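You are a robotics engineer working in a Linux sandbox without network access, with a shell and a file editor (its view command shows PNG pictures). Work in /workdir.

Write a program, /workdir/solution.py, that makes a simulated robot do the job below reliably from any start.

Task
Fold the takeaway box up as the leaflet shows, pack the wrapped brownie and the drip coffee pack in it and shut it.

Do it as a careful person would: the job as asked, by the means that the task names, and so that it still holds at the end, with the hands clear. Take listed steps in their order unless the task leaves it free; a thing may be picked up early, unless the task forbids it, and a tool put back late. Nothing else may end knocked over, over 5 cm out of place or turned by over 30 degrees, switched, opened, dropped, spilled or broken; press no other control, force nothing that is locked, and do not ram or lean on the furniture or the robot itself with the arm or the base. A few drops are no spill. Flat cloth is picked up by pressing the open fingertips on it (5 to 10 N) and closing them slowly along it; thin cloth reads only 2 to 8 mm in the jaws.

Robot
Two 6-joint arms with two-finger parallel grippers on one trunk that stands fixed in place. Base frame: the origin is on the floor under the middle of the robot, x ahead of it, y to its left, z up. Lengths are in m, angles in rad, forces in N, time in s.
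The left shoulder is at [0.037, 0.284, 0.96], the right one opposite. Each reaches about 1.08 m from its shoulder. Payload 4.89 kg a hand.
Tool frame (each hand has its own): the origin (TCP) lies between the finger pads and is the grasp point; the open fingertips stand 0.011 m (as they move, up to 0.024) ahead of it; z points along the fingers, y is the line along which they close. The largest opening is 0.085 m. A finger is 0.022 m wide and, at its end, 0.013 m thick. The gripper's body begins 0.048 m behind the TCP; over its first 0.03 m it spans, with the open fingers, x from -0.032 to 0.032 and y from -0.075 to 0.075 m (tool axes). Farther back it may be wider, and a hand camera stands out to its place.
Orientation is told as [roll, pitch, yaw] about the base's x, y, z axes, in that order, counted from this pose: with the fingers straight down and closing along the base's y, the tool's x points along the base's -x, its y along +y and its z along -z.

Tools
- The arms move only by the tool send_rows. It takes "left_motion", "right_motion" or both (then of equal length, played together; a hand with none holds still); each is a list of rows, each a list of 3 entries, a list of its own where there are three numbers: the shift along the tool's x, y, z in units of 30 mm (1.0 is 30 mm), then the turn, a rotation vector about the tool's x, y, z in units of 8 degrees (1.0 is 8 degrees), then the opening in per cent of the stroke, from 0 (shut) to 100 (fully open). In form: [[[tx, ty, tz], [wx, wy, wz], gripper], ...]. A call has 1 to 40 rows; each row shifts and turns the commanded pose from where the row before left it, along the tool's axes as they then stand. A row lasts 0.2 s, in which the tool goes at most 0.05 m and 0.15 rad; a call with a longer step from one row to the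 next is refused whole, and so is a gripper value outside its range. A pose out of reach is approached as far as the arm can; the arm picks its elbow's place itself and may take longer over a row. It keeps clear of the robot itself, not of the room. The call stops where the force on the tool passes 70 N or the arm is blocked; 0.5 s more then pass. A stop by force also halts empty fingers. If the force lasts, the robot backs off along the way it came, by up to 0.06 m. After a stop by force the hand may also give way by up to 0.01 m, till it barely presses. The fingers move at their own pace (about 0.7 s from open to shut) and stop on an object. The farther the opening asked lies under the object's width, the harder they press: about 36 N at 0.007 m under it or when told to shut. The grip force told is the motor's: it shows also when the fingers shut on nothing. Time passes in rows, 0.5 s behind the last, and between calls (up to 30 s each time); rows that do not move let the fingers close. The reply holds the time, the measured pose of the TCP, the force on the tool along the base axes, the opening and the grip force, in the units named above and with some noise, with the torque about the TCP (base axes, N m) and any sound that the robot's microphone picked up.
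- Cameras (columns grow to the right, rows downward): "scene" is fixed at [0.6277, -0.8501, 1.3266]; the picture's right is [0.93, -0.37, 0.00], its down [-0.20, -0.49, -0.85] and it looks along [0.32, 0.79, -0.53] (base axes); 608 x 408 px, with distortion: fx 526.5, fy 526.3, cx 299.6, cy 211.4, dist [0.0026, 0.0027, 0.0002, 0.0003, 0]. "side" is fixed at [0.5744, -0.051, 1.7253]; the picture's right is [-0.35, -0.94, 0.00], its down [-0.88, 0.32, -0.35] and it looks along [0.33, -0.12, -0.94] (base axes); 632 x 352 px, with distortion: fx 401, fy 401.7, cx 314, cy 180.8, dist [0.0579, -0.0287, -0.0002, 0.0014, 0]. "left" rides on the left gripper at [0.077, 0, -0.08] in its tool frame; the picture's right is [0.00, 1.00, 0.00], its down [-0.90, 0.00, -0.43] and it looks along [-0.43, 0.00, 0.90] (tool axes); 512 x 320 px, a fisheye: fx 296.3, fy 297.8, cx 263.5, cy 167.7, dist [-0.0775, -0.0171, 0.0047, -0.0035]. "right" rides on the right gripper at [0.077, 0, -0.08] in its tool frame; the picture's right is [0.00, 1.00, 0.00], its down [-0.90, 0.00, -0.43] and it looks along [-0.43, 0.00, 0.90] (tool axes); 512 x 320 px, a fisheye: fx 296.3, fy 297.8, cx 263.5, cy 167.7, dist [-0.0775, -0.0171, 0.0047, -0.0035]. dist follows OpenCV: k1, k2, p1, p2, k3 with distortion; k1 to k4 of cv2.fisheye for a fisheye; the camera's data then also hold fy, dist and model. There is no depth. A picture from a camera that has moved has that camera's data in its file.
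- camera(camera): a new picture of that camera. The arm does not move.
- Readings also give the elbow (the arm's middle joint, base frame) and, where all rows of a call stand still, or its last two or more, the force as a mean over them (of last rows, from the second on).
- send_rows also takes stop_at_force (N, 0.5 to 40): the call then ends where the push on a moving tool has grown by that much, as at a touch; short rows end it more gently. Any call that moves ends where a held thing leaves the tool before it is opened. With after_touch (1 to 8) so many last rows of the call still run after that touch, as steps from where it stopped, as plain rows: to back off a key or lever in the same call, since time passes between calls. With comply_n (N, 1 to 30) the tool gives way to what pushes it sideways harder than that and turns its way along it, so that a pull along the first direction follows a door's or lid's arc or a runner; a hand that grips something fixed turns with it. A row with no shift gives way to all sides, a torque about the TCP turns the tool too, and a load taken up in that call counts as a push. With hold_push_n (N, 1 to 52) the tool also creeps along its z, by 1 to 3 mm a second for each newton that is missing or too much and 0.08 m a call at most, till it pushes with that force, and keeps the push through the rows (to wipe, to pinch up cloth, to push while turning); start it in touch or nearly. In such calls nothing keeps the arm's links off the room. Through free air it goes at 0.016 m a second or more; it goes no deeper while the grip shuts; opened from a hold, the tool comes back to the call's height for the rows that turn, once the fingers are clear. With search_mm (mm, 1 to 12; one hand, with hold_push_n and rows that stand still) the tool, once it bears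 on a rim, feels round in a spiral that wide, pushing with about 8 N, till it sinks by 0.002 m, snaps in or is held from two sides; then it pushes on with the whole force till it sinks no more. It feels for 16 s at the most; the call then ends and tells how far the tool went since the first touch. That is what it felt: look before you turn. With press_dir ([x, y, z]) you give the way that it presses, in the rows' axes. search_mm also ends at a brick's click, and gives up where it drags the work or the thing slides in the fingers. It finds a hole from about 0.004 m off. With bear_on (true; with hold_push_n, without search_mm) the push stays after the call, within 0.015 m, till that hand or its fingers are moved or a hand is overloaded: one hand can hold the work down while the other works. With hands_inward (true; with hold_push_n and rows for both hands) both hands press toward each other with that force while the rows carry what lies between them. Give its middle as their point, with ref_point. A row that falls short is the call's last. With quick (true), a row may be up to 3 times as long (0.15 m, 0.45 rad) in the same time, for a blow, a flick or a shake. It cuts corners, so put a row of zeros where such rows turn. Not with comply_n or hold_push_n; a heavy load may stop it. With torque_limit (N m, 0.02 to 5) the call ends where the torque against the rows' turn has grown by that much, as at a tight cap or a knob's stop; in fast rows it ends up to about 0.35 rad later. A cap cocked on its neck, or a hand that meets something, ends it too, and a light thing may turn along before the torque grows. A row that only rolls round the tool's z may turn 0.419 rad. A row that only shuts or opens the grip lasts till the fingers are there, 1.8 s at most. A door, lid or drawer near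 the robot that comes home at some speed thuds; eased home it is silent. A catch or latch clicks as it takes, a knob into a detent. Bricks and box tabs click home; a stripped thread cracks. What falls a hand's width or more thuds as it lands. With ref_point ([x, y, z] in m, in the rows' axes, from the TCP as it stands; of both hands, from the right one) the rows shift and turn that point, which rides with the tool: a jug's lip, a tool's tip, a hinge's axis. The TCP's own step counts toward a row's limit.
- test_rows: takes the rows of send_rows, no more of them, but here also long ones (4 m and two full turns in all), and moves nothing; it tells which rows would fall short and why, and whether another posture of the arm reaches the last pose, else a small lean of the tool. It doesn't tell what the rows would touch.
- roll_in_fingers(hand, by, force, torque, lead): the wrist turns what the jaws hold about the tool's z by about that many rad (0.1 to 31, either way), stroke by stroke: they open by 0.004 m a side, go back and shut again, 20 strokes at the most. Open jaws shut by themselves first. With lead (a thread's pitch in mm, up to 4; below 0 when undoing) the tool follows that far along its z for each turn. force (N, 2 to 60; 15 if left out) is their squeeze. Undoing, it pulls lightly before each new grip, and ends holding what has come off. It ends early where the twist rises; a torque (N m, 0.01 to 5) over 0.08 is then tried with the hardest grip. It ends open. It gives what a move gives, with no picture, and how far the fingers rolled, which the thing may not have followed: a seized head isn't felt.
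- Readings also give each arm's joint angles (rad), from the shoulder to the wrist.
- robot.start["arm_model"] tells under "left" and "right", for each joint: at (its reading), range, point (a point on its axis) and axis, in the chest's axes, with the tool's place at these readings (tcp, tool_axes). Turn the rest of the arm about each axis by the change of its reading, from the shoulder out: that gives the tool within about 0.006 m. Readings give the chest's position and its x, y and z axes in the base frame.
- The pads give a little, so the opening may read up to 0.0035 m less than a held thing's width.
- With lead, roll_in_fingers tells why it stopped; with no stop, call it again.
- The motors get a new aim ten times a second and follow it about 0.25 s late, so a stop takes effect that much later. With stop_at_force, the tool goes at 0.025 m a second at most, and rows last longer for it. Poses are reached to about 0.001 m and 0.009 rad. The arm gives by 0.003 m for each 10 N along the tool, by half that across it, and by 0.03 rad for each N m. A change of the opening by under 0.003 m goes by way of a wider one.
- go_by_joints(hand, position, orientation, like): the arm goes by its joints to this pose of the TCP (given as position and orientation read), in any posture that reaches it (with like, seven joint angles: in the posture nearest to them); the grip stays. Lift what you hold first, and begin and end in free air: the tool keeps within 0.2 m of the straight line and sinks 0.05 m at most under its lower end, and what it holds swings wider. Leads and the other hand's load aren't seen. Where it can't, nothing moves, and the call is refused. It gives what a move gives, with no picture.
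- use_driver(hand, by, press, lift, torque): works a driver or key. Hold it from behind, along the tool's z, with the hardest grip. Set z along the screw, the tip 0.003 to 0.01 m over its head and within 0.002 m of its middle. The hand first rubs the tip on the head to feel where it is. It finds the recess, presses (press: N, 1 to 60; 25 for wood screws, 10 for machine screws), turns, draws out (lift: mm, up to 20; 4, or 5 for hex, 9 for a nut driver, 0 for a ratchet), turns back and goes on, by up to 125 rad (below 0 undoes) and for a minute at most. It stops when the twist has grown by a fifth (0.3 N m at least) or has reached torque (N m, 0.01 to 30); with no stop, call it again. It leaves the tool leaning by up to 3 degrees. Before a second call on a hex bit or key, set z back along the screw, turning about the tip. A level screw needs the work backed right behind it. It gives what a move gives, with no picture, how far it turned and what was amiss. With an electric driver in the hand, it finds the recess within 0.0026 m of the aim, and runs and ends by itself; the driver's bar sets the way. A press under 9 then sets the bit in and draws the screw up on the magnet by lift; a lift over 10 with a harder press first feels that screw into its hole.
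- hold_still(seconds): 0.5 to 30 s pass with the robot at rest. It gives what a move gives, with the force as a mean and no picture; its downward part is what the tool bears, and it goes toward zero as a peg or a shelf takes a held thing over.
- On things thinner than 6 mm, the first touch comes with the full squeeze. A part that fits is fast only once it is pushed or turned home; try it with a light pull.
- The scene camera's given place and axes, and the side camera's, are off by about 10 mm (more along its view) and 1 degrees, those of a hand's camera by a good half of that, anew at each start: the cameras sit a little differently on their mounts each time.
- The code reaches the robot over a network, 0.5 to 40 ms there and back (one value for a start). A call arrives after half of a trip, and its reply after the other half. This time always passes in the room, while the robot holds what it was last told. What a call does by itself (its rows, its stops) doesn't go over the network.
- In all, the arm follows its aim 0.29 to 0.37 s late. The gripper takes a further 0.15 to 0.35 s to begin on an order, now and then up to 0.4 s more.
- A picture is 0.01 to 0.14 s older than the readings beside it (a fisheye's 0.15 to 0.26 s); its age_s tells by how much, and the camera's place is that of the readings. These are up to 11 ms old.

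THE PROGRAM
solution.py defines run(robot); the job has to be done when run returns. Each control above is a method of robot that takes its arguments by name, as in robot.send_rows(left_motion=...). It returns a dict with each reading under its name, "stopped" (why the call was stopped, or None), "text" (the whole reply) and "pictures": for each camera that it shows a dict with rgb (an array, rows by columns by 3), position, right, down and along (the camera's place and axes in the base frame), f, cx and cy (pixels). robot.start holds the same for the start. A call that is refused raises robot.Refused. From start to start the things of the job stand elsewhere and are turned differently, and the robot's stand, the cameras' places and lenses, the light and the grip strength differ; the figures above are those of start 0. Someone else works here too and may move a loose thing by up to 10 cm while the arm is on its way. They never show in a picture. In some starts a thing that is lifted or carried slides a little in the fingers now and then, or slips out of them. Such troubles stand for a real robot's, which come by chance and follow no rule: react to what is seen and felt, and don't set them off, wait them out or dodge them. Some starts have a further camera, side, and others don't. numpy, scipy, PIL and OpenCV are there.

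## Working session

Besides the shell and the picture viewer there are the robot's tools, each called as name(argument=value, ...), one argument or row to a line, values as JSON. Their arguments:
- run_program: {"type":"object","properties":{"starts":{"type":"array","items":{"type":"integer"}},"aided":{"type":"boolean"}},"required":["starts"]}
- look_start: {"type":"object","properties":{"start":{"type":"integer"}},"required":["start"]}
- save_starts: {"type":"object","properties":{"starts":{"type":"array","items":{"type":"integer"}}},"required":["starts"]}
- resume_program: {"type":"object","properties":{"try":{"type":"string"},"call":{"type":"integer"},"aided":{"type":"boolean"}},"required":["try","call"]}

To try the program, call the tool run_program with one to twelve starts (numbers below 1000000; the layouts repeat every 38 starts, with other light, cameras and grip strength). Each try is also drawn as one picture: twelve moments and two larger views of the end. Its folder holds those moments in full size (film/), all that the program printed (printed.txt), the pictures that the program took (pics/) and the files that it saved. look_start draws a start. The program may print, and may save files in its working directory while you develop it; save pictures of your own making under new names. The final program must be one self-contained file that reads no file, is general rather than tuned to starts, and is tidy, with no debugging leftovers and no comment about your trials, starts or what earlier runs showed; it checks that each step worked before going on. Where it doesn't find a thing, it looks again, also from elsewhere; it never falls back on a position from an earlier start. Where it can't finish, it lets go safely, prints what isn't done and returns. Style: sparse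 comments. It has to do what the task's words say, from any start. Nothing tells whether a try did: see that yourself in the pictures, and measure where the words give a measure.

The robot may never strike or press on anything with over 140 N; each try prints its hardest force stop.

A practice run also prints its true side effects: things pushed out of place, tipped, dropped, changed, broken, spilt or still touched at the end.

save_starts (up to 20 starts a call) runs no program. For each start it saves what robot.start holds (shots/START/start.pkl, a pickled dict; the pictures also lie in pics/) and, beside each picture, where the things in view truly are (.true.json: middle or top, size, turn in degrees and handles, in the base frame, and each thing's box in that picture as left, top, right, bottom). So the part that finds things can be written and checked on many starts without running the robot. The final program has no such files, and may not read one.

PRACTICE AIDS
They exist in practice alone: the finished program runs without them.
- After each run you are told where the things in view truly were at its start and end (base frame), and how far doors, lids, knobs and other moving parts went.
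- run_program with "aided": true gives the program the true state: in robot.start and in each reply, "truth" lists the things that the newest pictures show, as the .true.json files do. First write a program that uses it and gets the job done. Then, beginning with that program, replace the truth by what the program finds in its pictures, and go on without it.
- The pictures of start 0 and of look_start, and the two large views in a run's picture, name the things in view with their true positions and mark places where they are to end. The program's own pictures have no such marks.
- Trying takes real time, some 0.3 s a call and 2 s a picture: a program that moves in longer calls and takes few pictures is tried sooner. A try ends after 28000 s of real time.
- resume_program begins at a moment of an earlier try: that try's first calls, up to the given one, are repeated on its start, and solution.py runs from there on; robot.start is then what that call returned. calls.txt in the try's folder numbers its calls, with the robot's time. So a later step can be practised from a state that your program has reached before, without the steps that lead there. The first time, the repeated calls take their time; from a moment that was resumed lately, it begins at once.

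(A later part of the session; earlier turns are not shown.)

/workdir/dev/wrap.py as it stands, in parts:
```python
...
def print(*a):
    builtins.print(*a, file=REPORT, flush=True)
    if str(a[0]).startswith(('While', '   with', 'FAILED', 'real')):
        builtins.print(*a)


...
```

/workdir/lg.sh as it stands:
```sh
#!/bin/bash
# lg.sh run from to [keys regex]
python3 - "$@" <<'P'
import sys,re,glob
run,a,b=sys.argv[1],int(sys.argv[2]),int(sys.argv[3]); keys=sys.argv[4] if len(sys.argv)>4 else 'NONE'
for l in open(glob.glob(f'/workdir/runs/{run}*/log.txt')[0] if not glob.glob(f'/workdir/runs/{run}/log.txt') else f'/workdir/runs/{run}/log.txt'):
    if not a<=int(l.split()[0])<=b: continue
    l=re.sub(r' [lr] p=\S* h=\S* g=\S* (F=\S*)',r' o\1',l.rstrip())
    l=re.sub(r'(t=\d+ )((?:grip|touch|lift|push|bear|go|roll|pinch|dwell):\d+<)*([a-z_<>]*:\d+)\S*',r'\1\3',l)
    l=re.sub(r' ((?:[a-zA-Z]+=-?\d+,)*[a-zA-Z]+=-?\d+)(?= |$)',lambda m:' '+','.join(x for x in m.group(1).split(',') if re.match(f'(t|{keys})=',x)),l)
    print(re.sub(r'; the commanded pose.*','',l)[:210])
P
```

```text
truly, at the start (base frame, m): takeaway box middle [0.8, 0.01, 0.749], turned -90.0 degrees; wrapped brownie middle [0.879, 0.241, 0.756], turned 92.0 degrees; takeaway box inside top [0.804, 0.01, 0.751], turned -90.0 degrees; drip coffee pack middle [0.961, -0.259, 0.756], turned 174.0 degrees; takeaway box left front ear middle [0.729, 0.114, 0.749], turned to -0.0 degrees (shut 90.0, open 0.0); takeaway box left inner wall middle [0.8, 0.191, 0.749], turned to -0.0 degrees (shut 90.0, open 0.0); takeaway box left wall top middle [0.8, 0.16, 0.749], turned to -0.0 degrees (shut 90.0, open 0.0); takeaway box left outer wall middle [0.8, 0.128, 0.749], turned to 0.0 degrees (shut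 90.0, open 0.0); takeaway box right inner wall middle [0.8, -0.171, 0.749], turned to -0.0 degrees (shut 90.0, open 0.0); takeaway box right front ear middle [0.729, -0.094, 0.749], turned to -0.0 degrees (shut 90.0, open 0.0); takeaway box front wall middle [0.727, 0.01, 0.749], turned to 0.0 degrees (shut 90.0, open 0.0); takeaway box right wall top middle [0.8, -0.14, 0.749], turned to -0.0 degrees (shut 90.0, open 0.0); takeaway box right outer wall middle [0.8, -0.108, 0.749], turned to 0.0 degrees (shut 90.0, open 0.0); takeaway box left back ear middle [0.871, 0.114, 0.749], turned to 0.0 degrees (shut 90.0, open 0.0); takeaway box right back ear middle [0.871, -0.094, 0.749], turned to 0.0 degrees (shut 90.0, open 0.0)
truly, at the end (base frame, m): takeaway box middle [0.736, -0.045, 0.749], turned -96.0 degrees; wrapped brownie middle [0.906, 0.241, 0.756], turned 90.0 degrees; takeaway box inside top [0.74, -0.046, 0.751], turned -96.0 degrees; drip coffee pack middle [0.961, -0.258, 0.756], turned 174.0 degrees; takeaway box right inner wall middle [0.717, -0.224, 0.758], turned to 16.3 degrees (shut 90.0, open 0.0); takeaway box left inner wall middle [0.756, 0.135, 0.75], turned to -0.1 degrees (shut 90.0, open 0.0); takeaway box right wall top middle [0.72, -0.194, 0.75], turned to 1.0 degrees (shut 90.0, open 0.0); takeaway box left wall top middle [0.752, 0.104, 0.75], turned to 0.8 degrees (shut 90.0, open 0.0); takeaway box right lid wing middle [0.801, -0.15, 0.837], turned to 1.1 degrees (shut 90.0, open 0.0); takeaway box left front ear middle [0.721, 0.041, 0.777], turned to 92.5 degrees (shut 90.0, open 0.0); takeaway box right outer wall middle [0.724, -0.162, 0.75], turned to 0.2 degrees (shut 90.0, open 0.0); takeaway box right front ear middle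 [0.703, -0.127, 0.777], turned to 90.2 degrees (shut 90.0, open 0.0); takeaway box left outer wall middle [0.749, 0.072, 0.749], turned to -0.0 degrees (shut 90.0, open 0.0); takeaway box right back ear middle [0.753, -0.132, 0.777], turned to 90.4 degrees (shut 90.0, open 0.0); takeaway box left lid wing middle [0.822, 0.044, 0.837], turned to 0.3 degrees (shut 90.0, open 0.0); takeaway box left back ear middle [0.771, 0.037, 0.777], turned to 88.0 degrees (shut 90.0, open 0.0)
truly, parts that move: takeaway box left front ear turns from 90 (shut) to 0 (open) degrees: -0 at the start, -71 to 156.9 on the way, 92.5 at the end; takeaway box left inner wall turns from 90 (shut) to 0 (open) degrees: -0 at the start, -0.2 to 0.1 on the way, -0.1 at the end; takeaway box left wall top turns from 90 (shut) to 0 (open) degrees: -0 at the start, -0.2 to 0.8 on the way, 0.8 at the end; takeaway box left outer wall turns from 90 (shut) to 0 (open) degrees: 0 at the start, -0.1 to 0.4 on the way, -0 at the end; takeaway box right inner wall turns from 90 (shut) to 0 (open) degrees: -0 at the start, -0 to 39.9 on the way, 16.3 at the end; takeaway box right front ear turns from 90 (shut) to 0 (open) degrees: -0 at the start, -68.1 to 153.4 on the way, 90.2 at the end; takeaway box front wall turns from 90 (shut) to 0 (open) degrees: 0 at the start, 0 to 158.7 on the way, 90.6 at the end; takeaway box right wall top turns from 90 (shut) to 0 (open) degrees: -0 at the start, -0 to 13.5 on the way, 1 at the end
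While trying to raise the front wall: INJECTED
   withdraw at call 110 ['raise_front:992', 'lift_edge:1724']
While trying to raise the right side: INJECTED
   withdraw at call 232 ['raise_side:1049', 'lift_edge:1724']
While trying to raise the right side: a panel could not be lifted
   withdraw at call 300 ['raise_side:1049', 'lift_edge:1719', 'lift_edge:948']
While trying to raise the right side: a panel could not be lifted
   withdraw at call 369 ['raise_side:1049', 'lift_edge:1719', 'lift_edge:948']
While trying to raise the right side: a panel could not be lifted
   withdraw at call 438 ['raise_side:1049', 'lift_edge:1719', 'lift_edge:948']
FAILED at call 446 Failed('gave up') []
real 1661 sim 668.1

start 107: the program ran to its end; ended at 1079 s after 612 calls; force stops 0; side effects: none; picture: runs/084_start107/film.png
truly, at the start (base frame, m): takeaway box middle [0.8, 0.01, 0.749], turned -90.0 degrees; wrapped brownie middle [0.894, 0.208, 0.756], turned 94.0 degrees; takeaway box inside top [0.804, 0.01, 0.751], turned -90.0 degrees; drip coffee pack middle [1.021, -0.182, 0.756], turned 1.0 degrees; takeaway box right front ear middle [0.729, -0.094, 0.749], turned to -0.0 degrees (shut 90.0, open 0.0); takeaway box right inner wall middle [0.8, -0.171, 0.749], turned to -0.0 degrees (shut 90.0, open 0.0); takeaway box left inner wall middle [0.8, 0.191, 0.749], turned to -0.0 degrees (shut 90.0, open 0.0); takeaway box left front ear middle [0.729, 0.114, 0.749], turned to -0.0 degrees (shut 90.0, open 0.0); takeaway box right wall top middle [0.8, -0.14, 0.749], turned to -0.0 degrees (shut 90.0, open 0.0); takeaway box left wall top middle [0.8, 0.16, 0.749], turned to -0.0 degrees (shut 90.0, open 0.0); takeaway box right outer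 wall middle [0.8, -0.108, 0.749], turned to 0.0 degrees (shut 90.0, open 0.0); takeaway box left outer wall middle [0.8, 0.128, 0.749], turned to 0.0 degrees (shut 90.0, open 0.0); takeaway box front wall middle [0.727, 0.01, 0.749], turned to 0.0 degrees (shut 90.0, open 0.0); takeaway box right back ear middle [0.871, -0.094, 0.749], turned to 0.0 degrees (shut 90.0, open 0.0); takeaway box left back ear middle [0.871, 0.114, 0.749], turned to 0.0 degrees (shut 90.0, open 0.0); takeaway box back wall middle [0.873, 0.01, 0.749], turned to -0.0 degrees (shut 90.0, open 0.0)
truly, at the end (base frame, m): takeaway box middle [0.758, -0.052, 0.749], turned -92.0 degrees; wrapped brownie middle [0.76, -0.051, 0.775], turned 88.0 degrees; takeaway box inside top [0.762, -0.052, 0.751], turned -92.0 degrees; drip coffee pack middle [0.757, -0.064, 0.759], turned 89.0 degrees; takeaway box right wall top middle [0.755, -0.137, 0.808], turned to 85.1 degrees (shut 90.0, open 0.0); takeaway box right lid wing middle [0.757, -0.128, 0.785], turned to 92.3 degrees (shut 90.0, open 0.0); takeaway box right outer wall middle [0.754, -0.14, 0.779], turned to 89.5 degrees (shut 90.0, open 0.0); takeaway box right inner wall middle [0.755, -0.133, 0.78], turned to 94.1 degrees (shut 90.0, open 0.0); takeaway box right front ear middle [0.729, -0.136, 0.777], turned to 89.3 degrees (shut 90.0, open 0.0); takeaway box right back ear middle [0.779, -0.138, 0.776], turned to 89.3 degrees (shut 90.0, open 0.0); takeaway box lid middle [0.759, -0.052, 0.806], turned to 91.6 degrees (shut 90.0, open 0.0); takeaway box tuck flap middle [0.717, -0.05, 0.778], turned to 88.0 degrees (shut 90.0, open 0.0); takeaway box front wall middle [0.714, -0.05, 0.778], turned to 89.3 degrees (shut 90.0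, open 0.0); takeaway box back wall middle [0.802, -0.054, 0.779], turned to 91.1 degrees (shut 90.0, open 0.0); takeaway box left wall top middle [0.762, 0.033, 0.808], turned to 83.1 degrees (shut 90.0, open 0.0); takeaway box left front ear middle [0.736, 0.034, 0.777], turned to 89.5 degrees (shut 90.0, open 0.0)
truly, parts that move: takeaway box right front ear turns from 90 (shut) to 0 (open) degrees: -0 at the start, -67.1 to 152 on the way, 89.3 at the end; takeaway box right inner wall turns from 90 (shut) to 0 (open) degrees: -0 at the start, -0.1 to 107 on the way, 94.1 at the end; takeaway box left inner wall turns from 90 (shut) to 0 (open) degrees: -0 at the start, -0.2 to 108.4 on the way, 96.2 at the end; takeaway box left front ear turns from 90 (shut) to 0 (open) degrees: -0 at the start, -70.6 to 155.2 on the way, 89.5 at the end; takeaway box right wall top turns from 90 (shut) to 0 (open) degrees: -0 at the start, -0 to 98.9 on the way, 85.1 at the end; takeaway box left wall top turns from 90 (shut) to 0 (open) degrees: -0 at the start, -0.1 to 98.8 on the way, 83.1 at the end; takeaway box right outer wall turns from 90 (shut) to 0 (open) degrees: 0 at the start, -0.1 to 90.5 on the way, 89.5 at the end; takeaway box left outer wall turns from 90 (shut) to 0 (open) degrees: 0 at the start, -0.1 to 90.5 on the way, 89.6 at the end
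While trying to lift the lid: INJECTED
   withdraw at call 55 ['lift_lid:960', 'lift_edge:1724']
While trying to raise the front wall: INJECTED
   withdraw at call 172 ['raise_front:992', 'lift_edge:1724']
While trying to raise the left side: INJECTED
   withdraw at call 359 ['raise_side:1049', 'lift_edge:1724']
real 2917 sim 1078.8

start 109: the program ran to its end; ended at 650 s after 428 calls; force stops 0; side effects: none; picture: runs/084_start109/film.png
truly, at the start (base frame, m): takeaway box middle [0.8, -0.04, 0.749], turned -90.0 degrees; wrapped brownie middle [0.942, 0.249, 0.756], turned -133.0 degrees; takeaway box inside top [0.804, -0.04, 0.751], turned -90.0 degrees; drip coffee pack middle [0.997, -0.259, 0.756], turned 19.0 degrees; takeaway box right front ear middle [0.729, -0.144, 0.749], turned to -0.0 degrees (shut 90.0, open 0.0); takeaway box front wall middle [0.727, -0.04, 0.749], turned to 0.0 degrees (shut 90.0, open 0.0); takeaway box right inner wall middle [0.8, -0.221, 0.749], turned to -0.0 degrees (shut 90.0, open 0.0); takeaway box right wall top middle [0.8, -0.19, 0.749], turned to -0.0 degrees (shut 90.0, open 0.0); takeaway box right outer wall middle [0.8, -0.158, 0.749], turned to 0.0 degrees (shut 90.0, open 0.0)
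truly, at the end (base frame, m): takeaway box middle [0.734, -0.056, 0.749], turned -97.0 degrees; wrapped brownie middle [0.943, 0.25, 0.756], turned -133.0 degrees; takeaway box inside top [0.738, -0.057, 0.751], turned -97.0 degrees; drip coffee pack middle [0.997, -0.258, 0.756], turned 19.0 degrees; takeaway box right inner wall middle [0.713, -0.235, 0.758], turned to 16.3 degrees (shut 90.0, open 0.0); takeaway box right wall top middle [0.717, -0.205, 0.75], turned to 0.9 degrees (shut 90.0, open 0.0); takeaway box left inner wall middle [0.755, 0.124, 0.75], turned to -0.1 degrees (shut 90.0, open 0.0); takeaway box right lid wing middle [0.796, -0.162, 0.838], turned to 4.4 degrees (shut 90.0, open 0.0); takeaway box left wall top middle [0.751, 0.093, 0.75], turned to 0.8 degrees (shut 90.0, open 0.0); takeaway box right outer wall middle [0.72, -0.173, 0.75], turned to 0.1 degrees (shut 90.0, open 0.0); takeaway box right front ear middle [0.7, -0.138, 0.777], turned to 90.2 degrees (shut 90.0, open 0.0); takeaway box left front ear middle [0.719, 0.03, 0.777], turned to 92.6 degrees (shut 90.0, open 0.0); takeaway box left outer wall middle [0.747, 0.061, 0.749], turned to 0.0 degrees (shut 90.0, open 0.0); takeaway box right back ear middle [0.75, -0.144, 0.777], turned to 89.8 degrees (shut 90.0, open 0.0); takeaway box left lid wing middle [0.819, 0.032, 0.837], turned to 0.3 degrees (shut 90.0, open 0.0); takeaway box left back ear middle [0.769, 0.026, 0.777], turned to 88.4 degrees (shut 90.0, open 0.0)
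truly, parts that move: takeaway box right front ear turns from 90 (shut) to 0 (open) degrees: -0 at the start, -68.1 to 152.4 on the way, 90.2 at the end; takeaway box front wall turns from 90 (shut) to 0 (open) degrees: 0 at the start, 0 to 158.6 on the way, 90.8 at the end; takeaway box right inner wall turns from 90 (shut) to 0 (open) degrees: -0 at the start, -0 to 40.3 on the way, 16.3 at the end; takeaway box right wall top turns from 90 (shut) to 0 (open) degrees: -0 at the start, -0 to 13.6 on the way, 0.9 at the end; takeaway box right outer wall turns from 90 (shut) to 0 (open) degrees: 0 at the start, -0.1 to 5.4 on the way, 0.1 at the end; takeaway box left inner wall turns from 90 (shut) to 0 (open) degrees: -0 at the start, -0.5 to 0.1 on the way, -0.1 at the end; takeaway box left wall top turns from 90 (shut) to 0 (open) degrees: -0 at the start, -0.4 to 0.9 on the way, 0.8 at the end; takeaway box left outer wall turns from 90 (shut) to 0 (open) degrees: 0 at the start, -0.1 to 1 on the way, 0 at the end
While trying to lift the lid: INJECTED
   withdraw at call 54 ['lift_lid:960', 'lift_edge:1724']
While trying to raise the right side: INJECTED
   withdraw at call 215 ['raise_side:1049', 'lift_edge:1724']
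While trying to raise the right side: a panel could not be lifted
   withdraw at call 283 ['raise_side:1049', 'lift_edge:1719', 'lift_edge:948']
While trying to raise the right side: a panel could not be lifted
   withdraw at call 352 ['raise_side:1049', 'lift_edge:1719', 'lift_edge:948']
While trying to raise the right side: a panel could not be lifted
   withdraw at call 419 ['raise_side:1049', 'lift_edge:1719', 'lift_edge:948']
FAILED at call 427 Failed('gave up') []
real 1686 sim 649.6

start 115: the program ran to its end; ended at 1214 s after 696 calls; force stops 0; side effects: none; picture: runs/084_start115/film.png
truly, at the start (base frame, m): takeaway box middle [0.629, -0.205, 0.749], turned -45.0 degrees; wrapped brownie middle [0.475, 0.031, 0.756], turned 77.0 degrees; takeaway box inside top [0.632, -0.202, 0.751], turned -45.0 degrees; drip coffee pack middle [0.917, -0.178, 0.756], turned -150.0 degrees; takeaway box left inner wall middle [0.501, -0.077, 0.749], turned to -0.0 degrees (shut 90.0, open 0.0); takeaway box right front ear middle [0.652, -0.329, 0.749], turned to -0.0 degrees (shut 90.0, open 0.0); takeaway box left wall top middle [0.523, -0.099, 0.749], turned to -0.0 degrees (shut 90.0, open 0.0); takeaway box right inner wall middle [0.757, -0.333, 0.749], turned to -0.0 degrees (shut 90.0, open 0.0); takeaway box right wall top middle [0.735, -0.311, 0.749], turned to -0.0 degrees (shut 90.0, open 0.0); takeaway box right outer wall middle [0.712, -0.288, 0.749], turned to 0.0 degrees (shut 90.0, open 0.0); takeaway box front wall middle [0.578, -0.257, 0.749], turned to 0.0 degrees (shut 90.0, open 0.0); takeaway box left outer wall middle [0.546, -0.122, 0.749], turned to 0.0 degrees (shut 90.0, open 0.0); charging bay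 middle [0.629, 0.219, 1.318], turned -45.0 degrees; takeaway box left back ear middle [0.606, -0.081, 0.749], turned to 0.0 degrees (shut 90.0, open 0.0); charging bay middle [0.672, 0.177, 1.318], turned -45.0 degrees; takeaway box left front ear middle [0.505, -0.182, 0.749], turned to -0.0 degrees (shut 90.0, open 0.0)
truly, at the end (base frame, m): takeaway box middle [0.562, -0.189, 0.749], turned -71.0 degrees; wrapped brownie middle [0.559, -0.184, 0.775], turned -71.0 degrees; takeaway box inside top [0.566, -0.188, 0.751], turned -71.0 degrees; drip coffee pack middle [0.563, -0.196, 0.759], turned -72.0 degrees; takeaway box right wall top middle [0.59, -0.27, 0.808], turned to 87.8 degrees (shut 90.0, open 0.0); takeaway box right lid wing middle [0.589, -0.26, 0.785], turned to 91.9 degrees (shut 90.0, open 0.0); takeaway box right outer wall middle [0.591, -0.273, 0.779], turned to 89.5 degrees (shut 90.0, open 0.0); takeaway box right front ear middle [0.565, -0.278, 0.777], turned to 89.3 degrees (shut 90.0, open 0.0); takeaway box right inner wall middle [0.588, -0.266, 0.78], turned to 91.4 degrees (shut 90.0, open 0.0); takeaway box right back ear middle [0.613, -0.261, 0.776], turned to 89.3 degrees (shut 90.0, open 0.0); takeaway box lid middle [0.562, -0.189, 0.805], turned to 91.9 degrees (shut 90.0, open 0.0); takeaway box front wall middle [0.52, -0.203, 0.778], turned to 89.3 degrees (shut 90.0, open 0.0); takeaway box tuck flap middle [0.523, -0.202, 0.777], turned to 87.6 degrees (shut 90.0, open 0.0); takeaway box back wall middle [0.603, -0.175, 0.779], turned to 91.2 degrees (shut 90.0, open 0.0); takeaway box left front ear middle [0.51, -0.117, 0.777], turned to 89.4 degrees (shut 90.0, open 0.0); takeaway box left wall top middle [0.534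, -0.108, 0.808], turned to 85.1 degrees (shut 90.0, open 0.0)
truly, parts that move: takeaway box left inner wall turns from 90 (shut) to 0 (open) degrees: -0 at the start, -0 to 98.2 on the way, 94.2 at the end; takeaway box right front ear turns from 90 (shut) to 0 (open) degrees: -0 at the start, -62.4 to 155.6 on the way, 89.3 at the end; takeaway box left wall top turns from 90 (shut) to 0 (open) degrees: -0 at the start, -0 to 100 on the way, 85.1 at the end; takeaway box right inner wall turns from 90 (shut) to 0 (open) degrees: -0 at the start, -0.6 to 107.6 on the way, 91.4 at the end; takeaway box right wall top turns from 90 (shut) to 0 (open) degrees: -0 at the start, -0.4 to 98.3 on the way, 87.8 at the end; takeaway box right outer wall turns from 90 (shut) to 0 (open) degrees: 0 at the start, -0.1 to 90.5 on the way, 89.5 at the end; takeaway box front wall turns from 90 (shut) to 0 (open) degrees: 0 at the start, 0 to 158.1 on the way, 89.3 at the end; takeaway box left outer wall turns from 90 (shut) to 0 (open) degrees: 0 at the start, -0.1 to 90.4 on the way, 89.5 at the end
While trying to lift the lid: INJECTED
   withdraw at call 85 ['lift_lid:960', 'lift_edge:1724']
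While trying to raise the front wall: INJECTED
   withdraw at call 158 ['raise_front:992', 'lift_edge:1724']
While trying to raise the left side: INJECTED
   withdraw at call 393 ['raise_side:1049', 'lift_edge:1724']
While trying to raise the left side: a panel could not be lifted
   withdraw at call 464 ['raise_side:1049', 'lift_edge:1719', 'lift_edge:948']
real 3062 sim 1213.6

start 118: the program ran to its end; ended at 770 s after 517 calls; force stops 0; side effects: none; picture: runs/084_start118/film.png
truly, at the start (base frame, m): takeaway box middle [0.7, -0.134, 0.749], turned -45.0 degrees; wrapped brownie middle [0.652, 0.172, 0.756], turned 13.0 degrees; takeaway box inside top [0.703, -0.132, 0.751], turned -45.0 degrees; drip coffee pack middle [0.974, -0.125, 0.756], turned 54.0 degrees; takeaway box right front ear middle [0.723, -0.258, 0.749], turned to -0.0 degrees (shut 90.0, open 0.0); takeaway box front wall middle [0.649, -0.186, 0.749], turned to 0.0 degrees (shut 90.0, open 0.0); takeaway box left inner wall middle [0.572, -0.006, 0.749], turned to -0.0 degrees (shut 90.0, open 0.0); takeaway box left wall top middle [0.594, -0.029, 0.749], turned to -0.0 degrees (shut 90.0, open 0.0); takeaway box right outer wall middle [0.783, -0.218, 0.749], turned to 0.0 degrees (shut 90.0, open 0.0); takeaway box right wall top middle [0.806, -0.24, 0.749], turned to -0.0 degrees (shut 90.0, open 0.0); takeaway box left back ear middle [0.677, -0.011, 0.749], turned to 0.0 degrees (shut 90.0, open 0.0); takeaway box left outer wall middle [0.617, -0.051, 0.749], turned to 0.0 degrees (shut 90.0, open 0.0); takeaway box right inner wall middle [0.828, -0.263, 0.749], turned to -0.0 degrees (shut 90.0, open 0.0); takeaway box left lid wing middle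 [0.733, 0.036, 0.749], turned to 0.0 degrees (shut 90.0, open 0.0); takeaway box left front ear middle [0.576, -0.112, 0.749], turned to -0.0 degrees (shut 90.0, open 0.0); takeaway box right back ear middle [0.824, -0.157, 0.749], turned to 0.0 degrees (shut 90.0, open 0.0)
truly, at the end (base frame, m): takeaway box middle [0.601, -0.113, 0.749], turned -51.0 degrees; wrapped brownie middle [0.652, 0.172, 0.756], turned 13.0 degrees; takeaway box inside top [0.604, -0.111, 0.751], turned -51.0 degrees; drip coffee pack middle [0.975, -0.125, 0.756], turned 54.0 degrees; takeaway box right inner wall middle [0.714, -0.254, 0.759], turned to 16.6 degrees (shut 90.0, open 0.0); takeaway box left inner wall middle [0.487, 0.028, 0.75], turned to -0.0 degrees (shut 90.0, open 0.0); takeaway box right wall top middle [0.695, -0.23, 0.75], turned to 1.0 degrees (shut 90.0, open 0.0); takeaway box left wall top middle [0.507, 0.003, 0.75], turned to 0.9 degrees (shut 90.0, open 0.0); takeaway box right lid wing middle [0.717, -0.145, 0.839], turned to 4.2 degrees (shut 90.0, open 0.0); takeaway box right outer wall middle [0.675, -0.205, 0.75], turned to 0.3 degrees (shut 90.0, open 0.0); takeaway box right front ear middle [0.634, -0.195, 0.777], turned to 91.2 degrees (shut 90.0, open 0.0); takeaway box left front ear middle [0.528, -0.063, 0.777], turned to 90.6 degrees (shut 90.0, open 0.0); takeaway box left outer wall middle [0.527, -0.022, 0.749], turned to -0.0 degrees (shut 90.0, open 0.0); takeaway box right back ear middle [0.674, -0.164, 0.777], turned to 90.1 degrees (shut 90.0, open 0.0); takeaway box left lid wing middle [0.596, 0.008, 0.838], turned to 0.1 degrees (shut 90.0, open 0.0); takeaway box left back ear middle [0.567, -0.031, 0.777], turned to 88.8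 degrees (shut 90.0, open 0.0)
truly, parts that move: takeaway box right front ear turns from 90 (shut) to 0 (open) degrees: -0 at the start, -65.6 to 154.4 on the way, 91.2 at the end; takeaway box front wall turns from 90 (shut) to 0 (open) degrees: 0 at the start, 0 to 158.8 on the way, 89.8 at the end; takeaway box left inner wall turns from 90 (shut) to 0 (open) degrees: -0 at the start, -0 to -0 on the way, -0 at the end; takeaway box left wall top turns from 90 (shut) to 0 (open) degrees: -0 at the start, -0 to 0.9 on the way, 0.9 at the end; takeaway box right outer wall turns from 90 (shut) to 0 (open) degrees: 0 at the start, -0.1 to 7.3 on the way, 0.3 at the end; takeaway box right wall top turns from 90 (shut) to 0 (open) degrees: -0 at the start, -0.3 to 14.1 on the way, 1 at the end; takeaway box left back ear turns from 90 (shut) to 0 (open) degrees: 0 at the start, -76 to 151 on the way, 88.8 at the end; takeaway box left outer wall turns from 90 (shut) to 0 (open) degrees: 0 at the start, -0.1 to 0.4 on the way, -0 at the end
While trying to raise the front wall: INJECTED
   withdraw at call 141 ['raise_front:992', 'lift_edge:1724']
While trying to raise the right side: INJECTED
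   withdraw at call 299 ['raise_side:1049', 'lift_edge:1724']
While trying to raise the right side: a panel could not be lifted
   withdraw at call 369 ['raise_side:1049', 'lift_edge:1719', 'lift_edge:948']
While trying to raise the right side: a panel could not be lifted
   withdraw at call 440 ['raise_side:1049', 'lift_edge:1719', 'lift_edge:948']
While trying to raise the right side: a panel could not be lifted
   withdraw at call 508 ['raise_side:1049', 'lift_edge:1719', 'lift_edge:948']
FAILED at call 516 Failed('gave up') []
real 1940 sim 769.5
```

```bash
cd /workdir && for r in runs/084_start*; do echo $(basename $r); grep -A2 "withdraw at call" $r/report.txt | grep look | python3 -c "
import sys,re
for l in sys.stdin: print('   ',l.split()[0],l.split()[3],' '.join(x for x in l.split() if re.match(r'(front|back|lid|[oti][LR])=',x) and not re.match(r'(front=(8|9)|back=(8|9)|lid=-)',x)))"; done; ./lg.sh 084_start76 215 272 'iR|oR|tR' | cut -c1-130; ./lg.sh 084_start92 13 26 | cut -c1-150
```

```text
084_start101
    #120 0.78 front=14/?
    #128 0.72 front=14/15
    #242 0.74 oR=9/0 iR=0/16
    #250 0.73 oR=9/?
    #310 0.84 oR=0/0 tR=15/1 iR=0/16
    #317 0.83 oR=0/? tR=15/?
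    #379 0.84 oR=-1/0 tR=18/1 iR=0/16
    #386 0.83 oR=-1/? tR=18/?
084_start107
    #65 0.81 back=0/-0 lid=14/?
    #72 0.78 back=0/-0 lid=14/14
    #182 0.77 front=12/14
    #189 0.76 front=12/14
    #370 0.73 oL=8/0 iL=0/15 oR=88/? tR=82/82 iR=98/?
    #377 0.71 oL=8/? oR=88/90 tR=82/83 iR=98/98
084_start109
    #64 0.86 back=1/-0 lid=15/?
    #71 0.82 back=1/-0 lid=15/16
    #225 0.81 tR=16/1 iR=0/16
    #232 0.83 tR=16/?
    #293 0.84 tR=16/1 iR=0/16
    #301 0.81 tR=16/?
    #362 0.80 tR=16/1 iR=0/16
    #369 0.82 tR=16/?
084_start115
    #95 0.86 back=-1/-0 lid=16/15
    #102 0.80 back=-1/-0 lid=16/15
    #168 0.79 front=10/9
    #175 0.72 front=10/9
    #404 0.75 oL=7/0 tL=0/8 iL=0/6 oR=88/? tR=82/86 iR=98/?
    #411 0.75 oL=7/? oR=88/90 tR=82/86 iR=98/94
    #475 0.74 oL=7/0 tL=0/8 iL=0/6 oR=88/? tR=82/86 iR=98/?
    #482 0.71 oL=7/? oR=88/90 tR=82/87 iR=98/94
084_start118
    #151 0.77 front=13/12
    #309 0.82 oR=0/0 tR=15/1 iR=0/16
    #317 0.82 oR=0/? tR=15/?
    #379 0.83 oR=-2/0 tR=20/1 iR=0/16
    #387 0.83 oR=-2/? tR=20/?
    #450 0.83 tR=16/1 iR=0/16
    #457 0.82 tR=16/?
084_start76
    #66 0.80 back=0/-0 lid=14/?
    #73 0.77 back=0/-0 lid=14/14
    #240 0.74 oR=9/0 iR=0/15
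    #247 0.71 oR=9/?
    #310 0.81 oR=2/0 tR=12/1 iR=0/15
    #318 0.79 oR=2/? tR=12/?
    #381 0.79 tR=16/1 iR=0/16
    #389 0.80 tR=16/?
084_start88
    #78 0.84 back=-1/-0 lid=17/?
    #85 0.83 back=-1/-0 lid=17/15
    #152 0.76 front=12/?
    #159 0.73 front=12/13
    #339 0.83 oL=0/0 tL=12/1 iL=0/13 oR=88/? tR=82/88 iR=98/?
    #346 0.80 oL=0/? tL=12/? oR=88/90 tR=82/88 iR=98/93
084_start89
    #43 0.81 
    #50 0.76 
    #150 0.76 front=12/13
    #158 0.73 front=12/13
    #359 0.83 oL=0/0 tL=14/1 iL=0/15 oR=87/? tR=82/81 iR=98/?
    #366 0.81 oL=0/? tL=14/? oR=87/90 tR=82/82 iR=98/99
084_start92
    #34 0.84 
    #88 0.74 back=7/-0
    #95 0.67 back=7/-0
    #298 0.80 tR=14/1 iR=0/15
    #305 0.80 tR=14/?
    #411 0.76 oL=8/0 iL=0/12 oR=88/? tR=82/83 iR=98/?
    #418 0.74 oL=8/? oR=88/90 tR=82/83 iR=98/97
084_start95
    #80 0.79 back=-1/-0 lid=17/16
    #87 0.75 back=-1/-0 lid=17/?
    #166 0.79 front=15/13
    #173 0.73 front=15/13
    #343 0.83 oL=1/0 tL=11/1 iL=0/13 oR=89/? tR=82/82 iR=98/?
    #350 0.85 oL=1/? tL=11/? oR=89/90 tR=82/83 iR=98/98
215 t=397 look:805 oF=[1,0,34] r* p=[-26,-149,194] h=158.5 g=85.0/0.0 F=[0,1,0] 
217 t=401 lift_edge:930 oF=[-1,1,34] r* p=[0,-231,60] h=36.3 g=0.1/19.4 F=[0,0,0] 
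218 t=402 lift_edge:932 oF=[-2,1,35] r* p=[-1,-231,29] h=5.0 g=0.1/19.0 F=[0,0,0] 
219 t=402 lift_edge:932 oF=[-1,0,35] r* p=[1,-232,30] h=5.7 g=0.1/19.3 F=[0,-1,-1] 
220 t=404 lift_edge:933 oF=[-1,0,34] r* p=[1,-229,24] h=-0.0 g=0.1/13.9 F=[1,-1,3] 
221 t=405 lift_edge:936 oF=[-1,0,34] r* p=[0,-223,24] h=0.1 g=0.1/13.7 F=[0,-2,3] 
222 t=406 lift_edge:936 oF=[0,0,35] r* p=[0,-222,24] h=-0.1 g=0.1/13.7 F=[-1,-7,3] 
223 t=406 lift_edge:936 oF=[-1,0,35] r* p=[0,-222,24] h=-0.1 g=0.1/14.4 F=[-1,-14,3] 
224 t=407 lift_edge:939 oF=[-1,1,34] r* p=[0,-222,24] h=0.2 g=0.1/13.8 F=[0,-10,0] 
225 t=408 lift_edge:939 oF=[0,1,35] r* p=[0,-221,30] h=6.2 g=0.1/14.5 F=[1,-13,1] iR=3,tR=3
226 t=409 lift_edge:939 oF=[0,0,34] r* p=[0,-220,36] h=12.0 g=0.1/13.7 F=[0,-11,2] iR=6,tR=6
227 t=410 lift_edge:939 oF=[0,0,35] r* p=[0,-219,42] h=17.6 g=0.1/14.0 F=[0,-13,3] iR=9,tR=8
228 t=411 lift_edge:944 oF=[1,0,34] r* p=[0,-213,55] h=31.2 g=0.1/14.3 F=[1,-10,4] iR=17,tR=14
229 t=412 lift_edge:946 oF=[0,0,34] r* p=[0,-199,69] h=45.2 g=0.1/14.2 F=[-1,-3,1] iR=39,tR=14
230 t=413 lift_edge:1723 oF=[-1,1,35] r* p=[0,-232,49] h=24.8 g=0.1/19.1 F=[0,-1,0] iR=15
232 t=414 let_go:481 oF=[0,2,34] r* p=[0,-233,123] h=99.3 g=0.1/19.3 F=[1,0,0] iR=15
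233 t=416 withdraw:871 oF=[2,0,35] r* p=[-1,-293,172] h=147.7 g=0.1/19.3 F=[0,-1,0] 
234 t=420 park:752 oF=[1,1,35] r* p=[-53,-280,181] h=170.1 g=85.3/0.0 F=[0,0,1] 
235 t=421 let_go:480 l* p=[-4,80,14] h=2.8 g=85.1/0.2 F=[1,0,2] oF=[1,-1,0] 
236 t=422 let_go:481 l* p=[-5,79,89] h=77.5 g=85.1/0.1 F=[0,0,-1] oF=[0,0,-1] 
237 t=424 withdraw:871 l* p=[-3,141,162] h=150.5 g=85.1/0.0 F=[0,1,0] oF=[0,1,0] iR=15
238 t=425 park:752 l* p=[-126,257,179] h=167.9 g=85.1/0.0 F=[0,0,0] oF=[0,0,0] iR=15
239 t=428 look:805 oF=[0,1,0] r* p=[-26,-150,193] h=156.8 g=85.3/0.1 F=[0,-1,1] iR=15
241 t=432 press:899 l* p=[1,80,22] h=10.9 g=85.1/0.1 F=[0,0,0] oF=[0,0,0] 
242 t=433 press:899 l* p=[0,80,22] h=11.4 g=85.1/0.0 F=[-1,-1,0] oF=[0,0,0] 
243 t=434 press:900 l* p=[0,80,14] h=2.9 g=85.1/0.1 F=[0,1,1] oF=[0,-1,0]  stopped in row 6 (left hand): the force on the tool cha
244 t=436 press:903 l* p=[0,80,13] h=2.2 g=85.5/1.0 F=[-10,5,34] oF=[1,0,0] 
245 t=438 relax:464 l* p=[0,80,13] h=2.0 g=85.5/0.3 F=[0,-1,32] oF=[0,1,0] 
246 t=440 look:805 oF=[0,0,34] r* p=[-27,-149,194] h=157.9 g=85.3/0.0 F=[0,0,1] 
248 t=444 lift_edge:930 oF=[0,0,35] r* p=[-1,-231,60] h=36.4 g=0.0/19.4 F=[0,1,1] iR=15
249 t=445 lift_edge:932 oF=[0,-1,35] r* p=[-1,-232,30] h=6.4 g=0.0/19.5 F=[0,0,0] iR=15
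250 t=446 lift_edge:932 oF=[1,0,34] r* p=[0,-232,30] h=6.1 g=0.0/19.1 F=[1,0,1] iR=15
251 t=447 lift_edge:933 oF=[0,0,35] r* p=[1,-229,24] h=0.0 g=0.0/14.4 F=[-1,-1,3] iR=15
252 t=448 lift_edge:936 oF=[0,0,34] r* p=[1,-223,24] h=0.1 g=0.0/13.9 F=[0,-2,4] iR=15
253 t=449 lift_edge:936 oF=[1,0,33] r* p=[2,-221,24] h=-0.1 g=0.0/13.8 F=[0,-2,3] iR=15
254 t=449 lift_edge:936 oF=[0,0,34] r* p=[2,-220,24] h=-0.0 g=0.0/13.6 F=[0,-9,4] iR=16
255 t=450 lift_edge:936 oF=[0,1,34] r* p=[1,-220,24] h=0.1 g=0.0/14.2 F=[-1,-15,5] iR=17
256 t=451 lift_edge:939 oF=[1,0,35] r* p=[1,-219,26] h=1.9 g=0.0/14.1 F=[2,-8,2] iR=19
257 t=452 lift_edge:939 oF=[0,0,35] r* p=[1,-217,30] h=6.0 g=0.0/14.0 F=[0,-9,3] iR=22
258 t=453 lift_edge:939 oF=[0,0,35] r* p=[2,-215,36] h=12.2 g=0.0/13.8 F=[0,-8,3] iR=26,tR=3
259 t=454 lift_edge:939 oF=[0,0,34] r* p=[1,-212,40] h=16.1 g=0.0/14.2 F=[2,-7,3] iR=29,tR=5
260 t=454 lift_edge:944 oF=[0,0,34] r* p=[1,-209,52] h=27.8 g=0.0/14.5 F=[1,-1,-1] iR=27,tR=8,oR=6
261 t=455 lift_edge:947 oF=[0,0,35] r* p=[1,-234,49] h=25.0 g=0.0/19.7 F=[0,0,-1] iR=15
262 t=456 lift_edge:932 oF=[0,-1,34] r* p=[0,-232,29] h=5.3 g=0.0/19.6 F=[1,1,0] iR=15
263 t=457 lift_edge:932 oF=[0,0,34] r* p=[0,-232,29] h=5.1 g=0.0/19.7 F=[0,0,0] iR=15
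264 t=458 lift_edge:933 oF=[0,0,34] r* p=[0,-229,24] h=-0.2 g=0.0/14.4 F=[0,-1,3] iR=15
265 t=459 lift_edge:936 oF=[0,0,36] r* p=[0,-223,24] h=-0.1 g=0.0/13.4 F=[1,-2,3] iR=15
266 t=460 lift_edge:936 oF=[0,-1,34] r* p=[0,-221,24] h=-0.3 g=0.0/13.7 F=[1,-1,3] iR=15
267 t=461 lift_edge:936 oF=[0,0,34] r* p=[1,-220,24] h=0.1 g=0.0/14.0 F=[-2,-5,4] iR=16
268 t=462 lift_edge:936 oF=[0,0,35] r* p=[1,-219,24] h=0.2 g=0.0/14.4 F=[-1,-13,3] iR=16
269 t=463 lift_edge:939 oF=[0,1,34] r* p=[1,-219,27] h=2.9 g=0.0/13.8 F=[-1,-8,3] iR=19
270 t=463 lift_edge:939 oF=[1,1,34] r* p=[1,-217,31] h=6.7 g=0.0/14.0 F=[1,-8,2] iR=22,tR=1
271 t=464 lift_edge:939 oF=[-1,0,34] r* p=[1,-214,36] h=12.5 g=0.0/14.4 F=[1,-6,3] iR=26,tR=4
272 t=465 lift_edge:939 oF=[0,1,35] r* p=[1,-212,41] h=16.9 g=0.0/13.4 F=[1,-8,4] iR=30,tR=4
13 t=32 park:752 l* p=[-91,272,180] h=169.1 g=85.1/0.2 F=[-1,1,0] oF=[1,0,-1]
14 t=34 park:752 oF=[0,0,-1] r* p=[-88,-272,181] h=170.2 g=85.2/0.0 F=[0,0,0]
15 t=35 park:752 oF=[0,2,0] r* p=[-89,-271,181] h=170.0 g=85.2/0.0 F=[0,1,0]
16 t=39 take_tab:1373 l* p=[2,225,36] h=25.4 g=85.1/0.2 F=[1,-1,0] oF=[0,0,0]
17 t=40 take_tab:1373 l* p=[0,226,38] h=26.7 g=85.1/0.0 F=[-1,1,0] oF=[0,0,0]
18 t=42 look:805 oF=[0,0,0] r* p=[-27,-151,193] h=156.9 g=85.2/0.0 F=[0,0,-1]
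20 t=43 take_tab:1375 l* p=[-1,226,25] h=13.9 g=85.1/0.0 F=[0,0,1] oF=[0,0,0]
21 t=44 take_tab:1375 l* p=[-1,226,24] h=12.8 g=85.1/0.0 F=[0,0,0] oF=[0,0,0]
22 t=46 take_tab:1376 l* p=[0,226,7] h=-3.5 g=85.1/0.2 F=[-1,1,3] oF=[-1,-1,0]
23 t=48 take_tab:1377 l* p=[0,198,11] h=0.5 g=85.1/0.1 F=[-1,-1,-1] oF=[0,1,0]
24 t=48 take_tab:1378 l* p=[0,198,10] h=-0.5 g=85.1/0.0 F=[0,-1,0] oF=[0,0,0]
25 t=51 take_tab:1379 l* p=[1,197,14] h=-1.1 g=73.6/4.4 F=[2,0,6] oF=[0,0,0]
```

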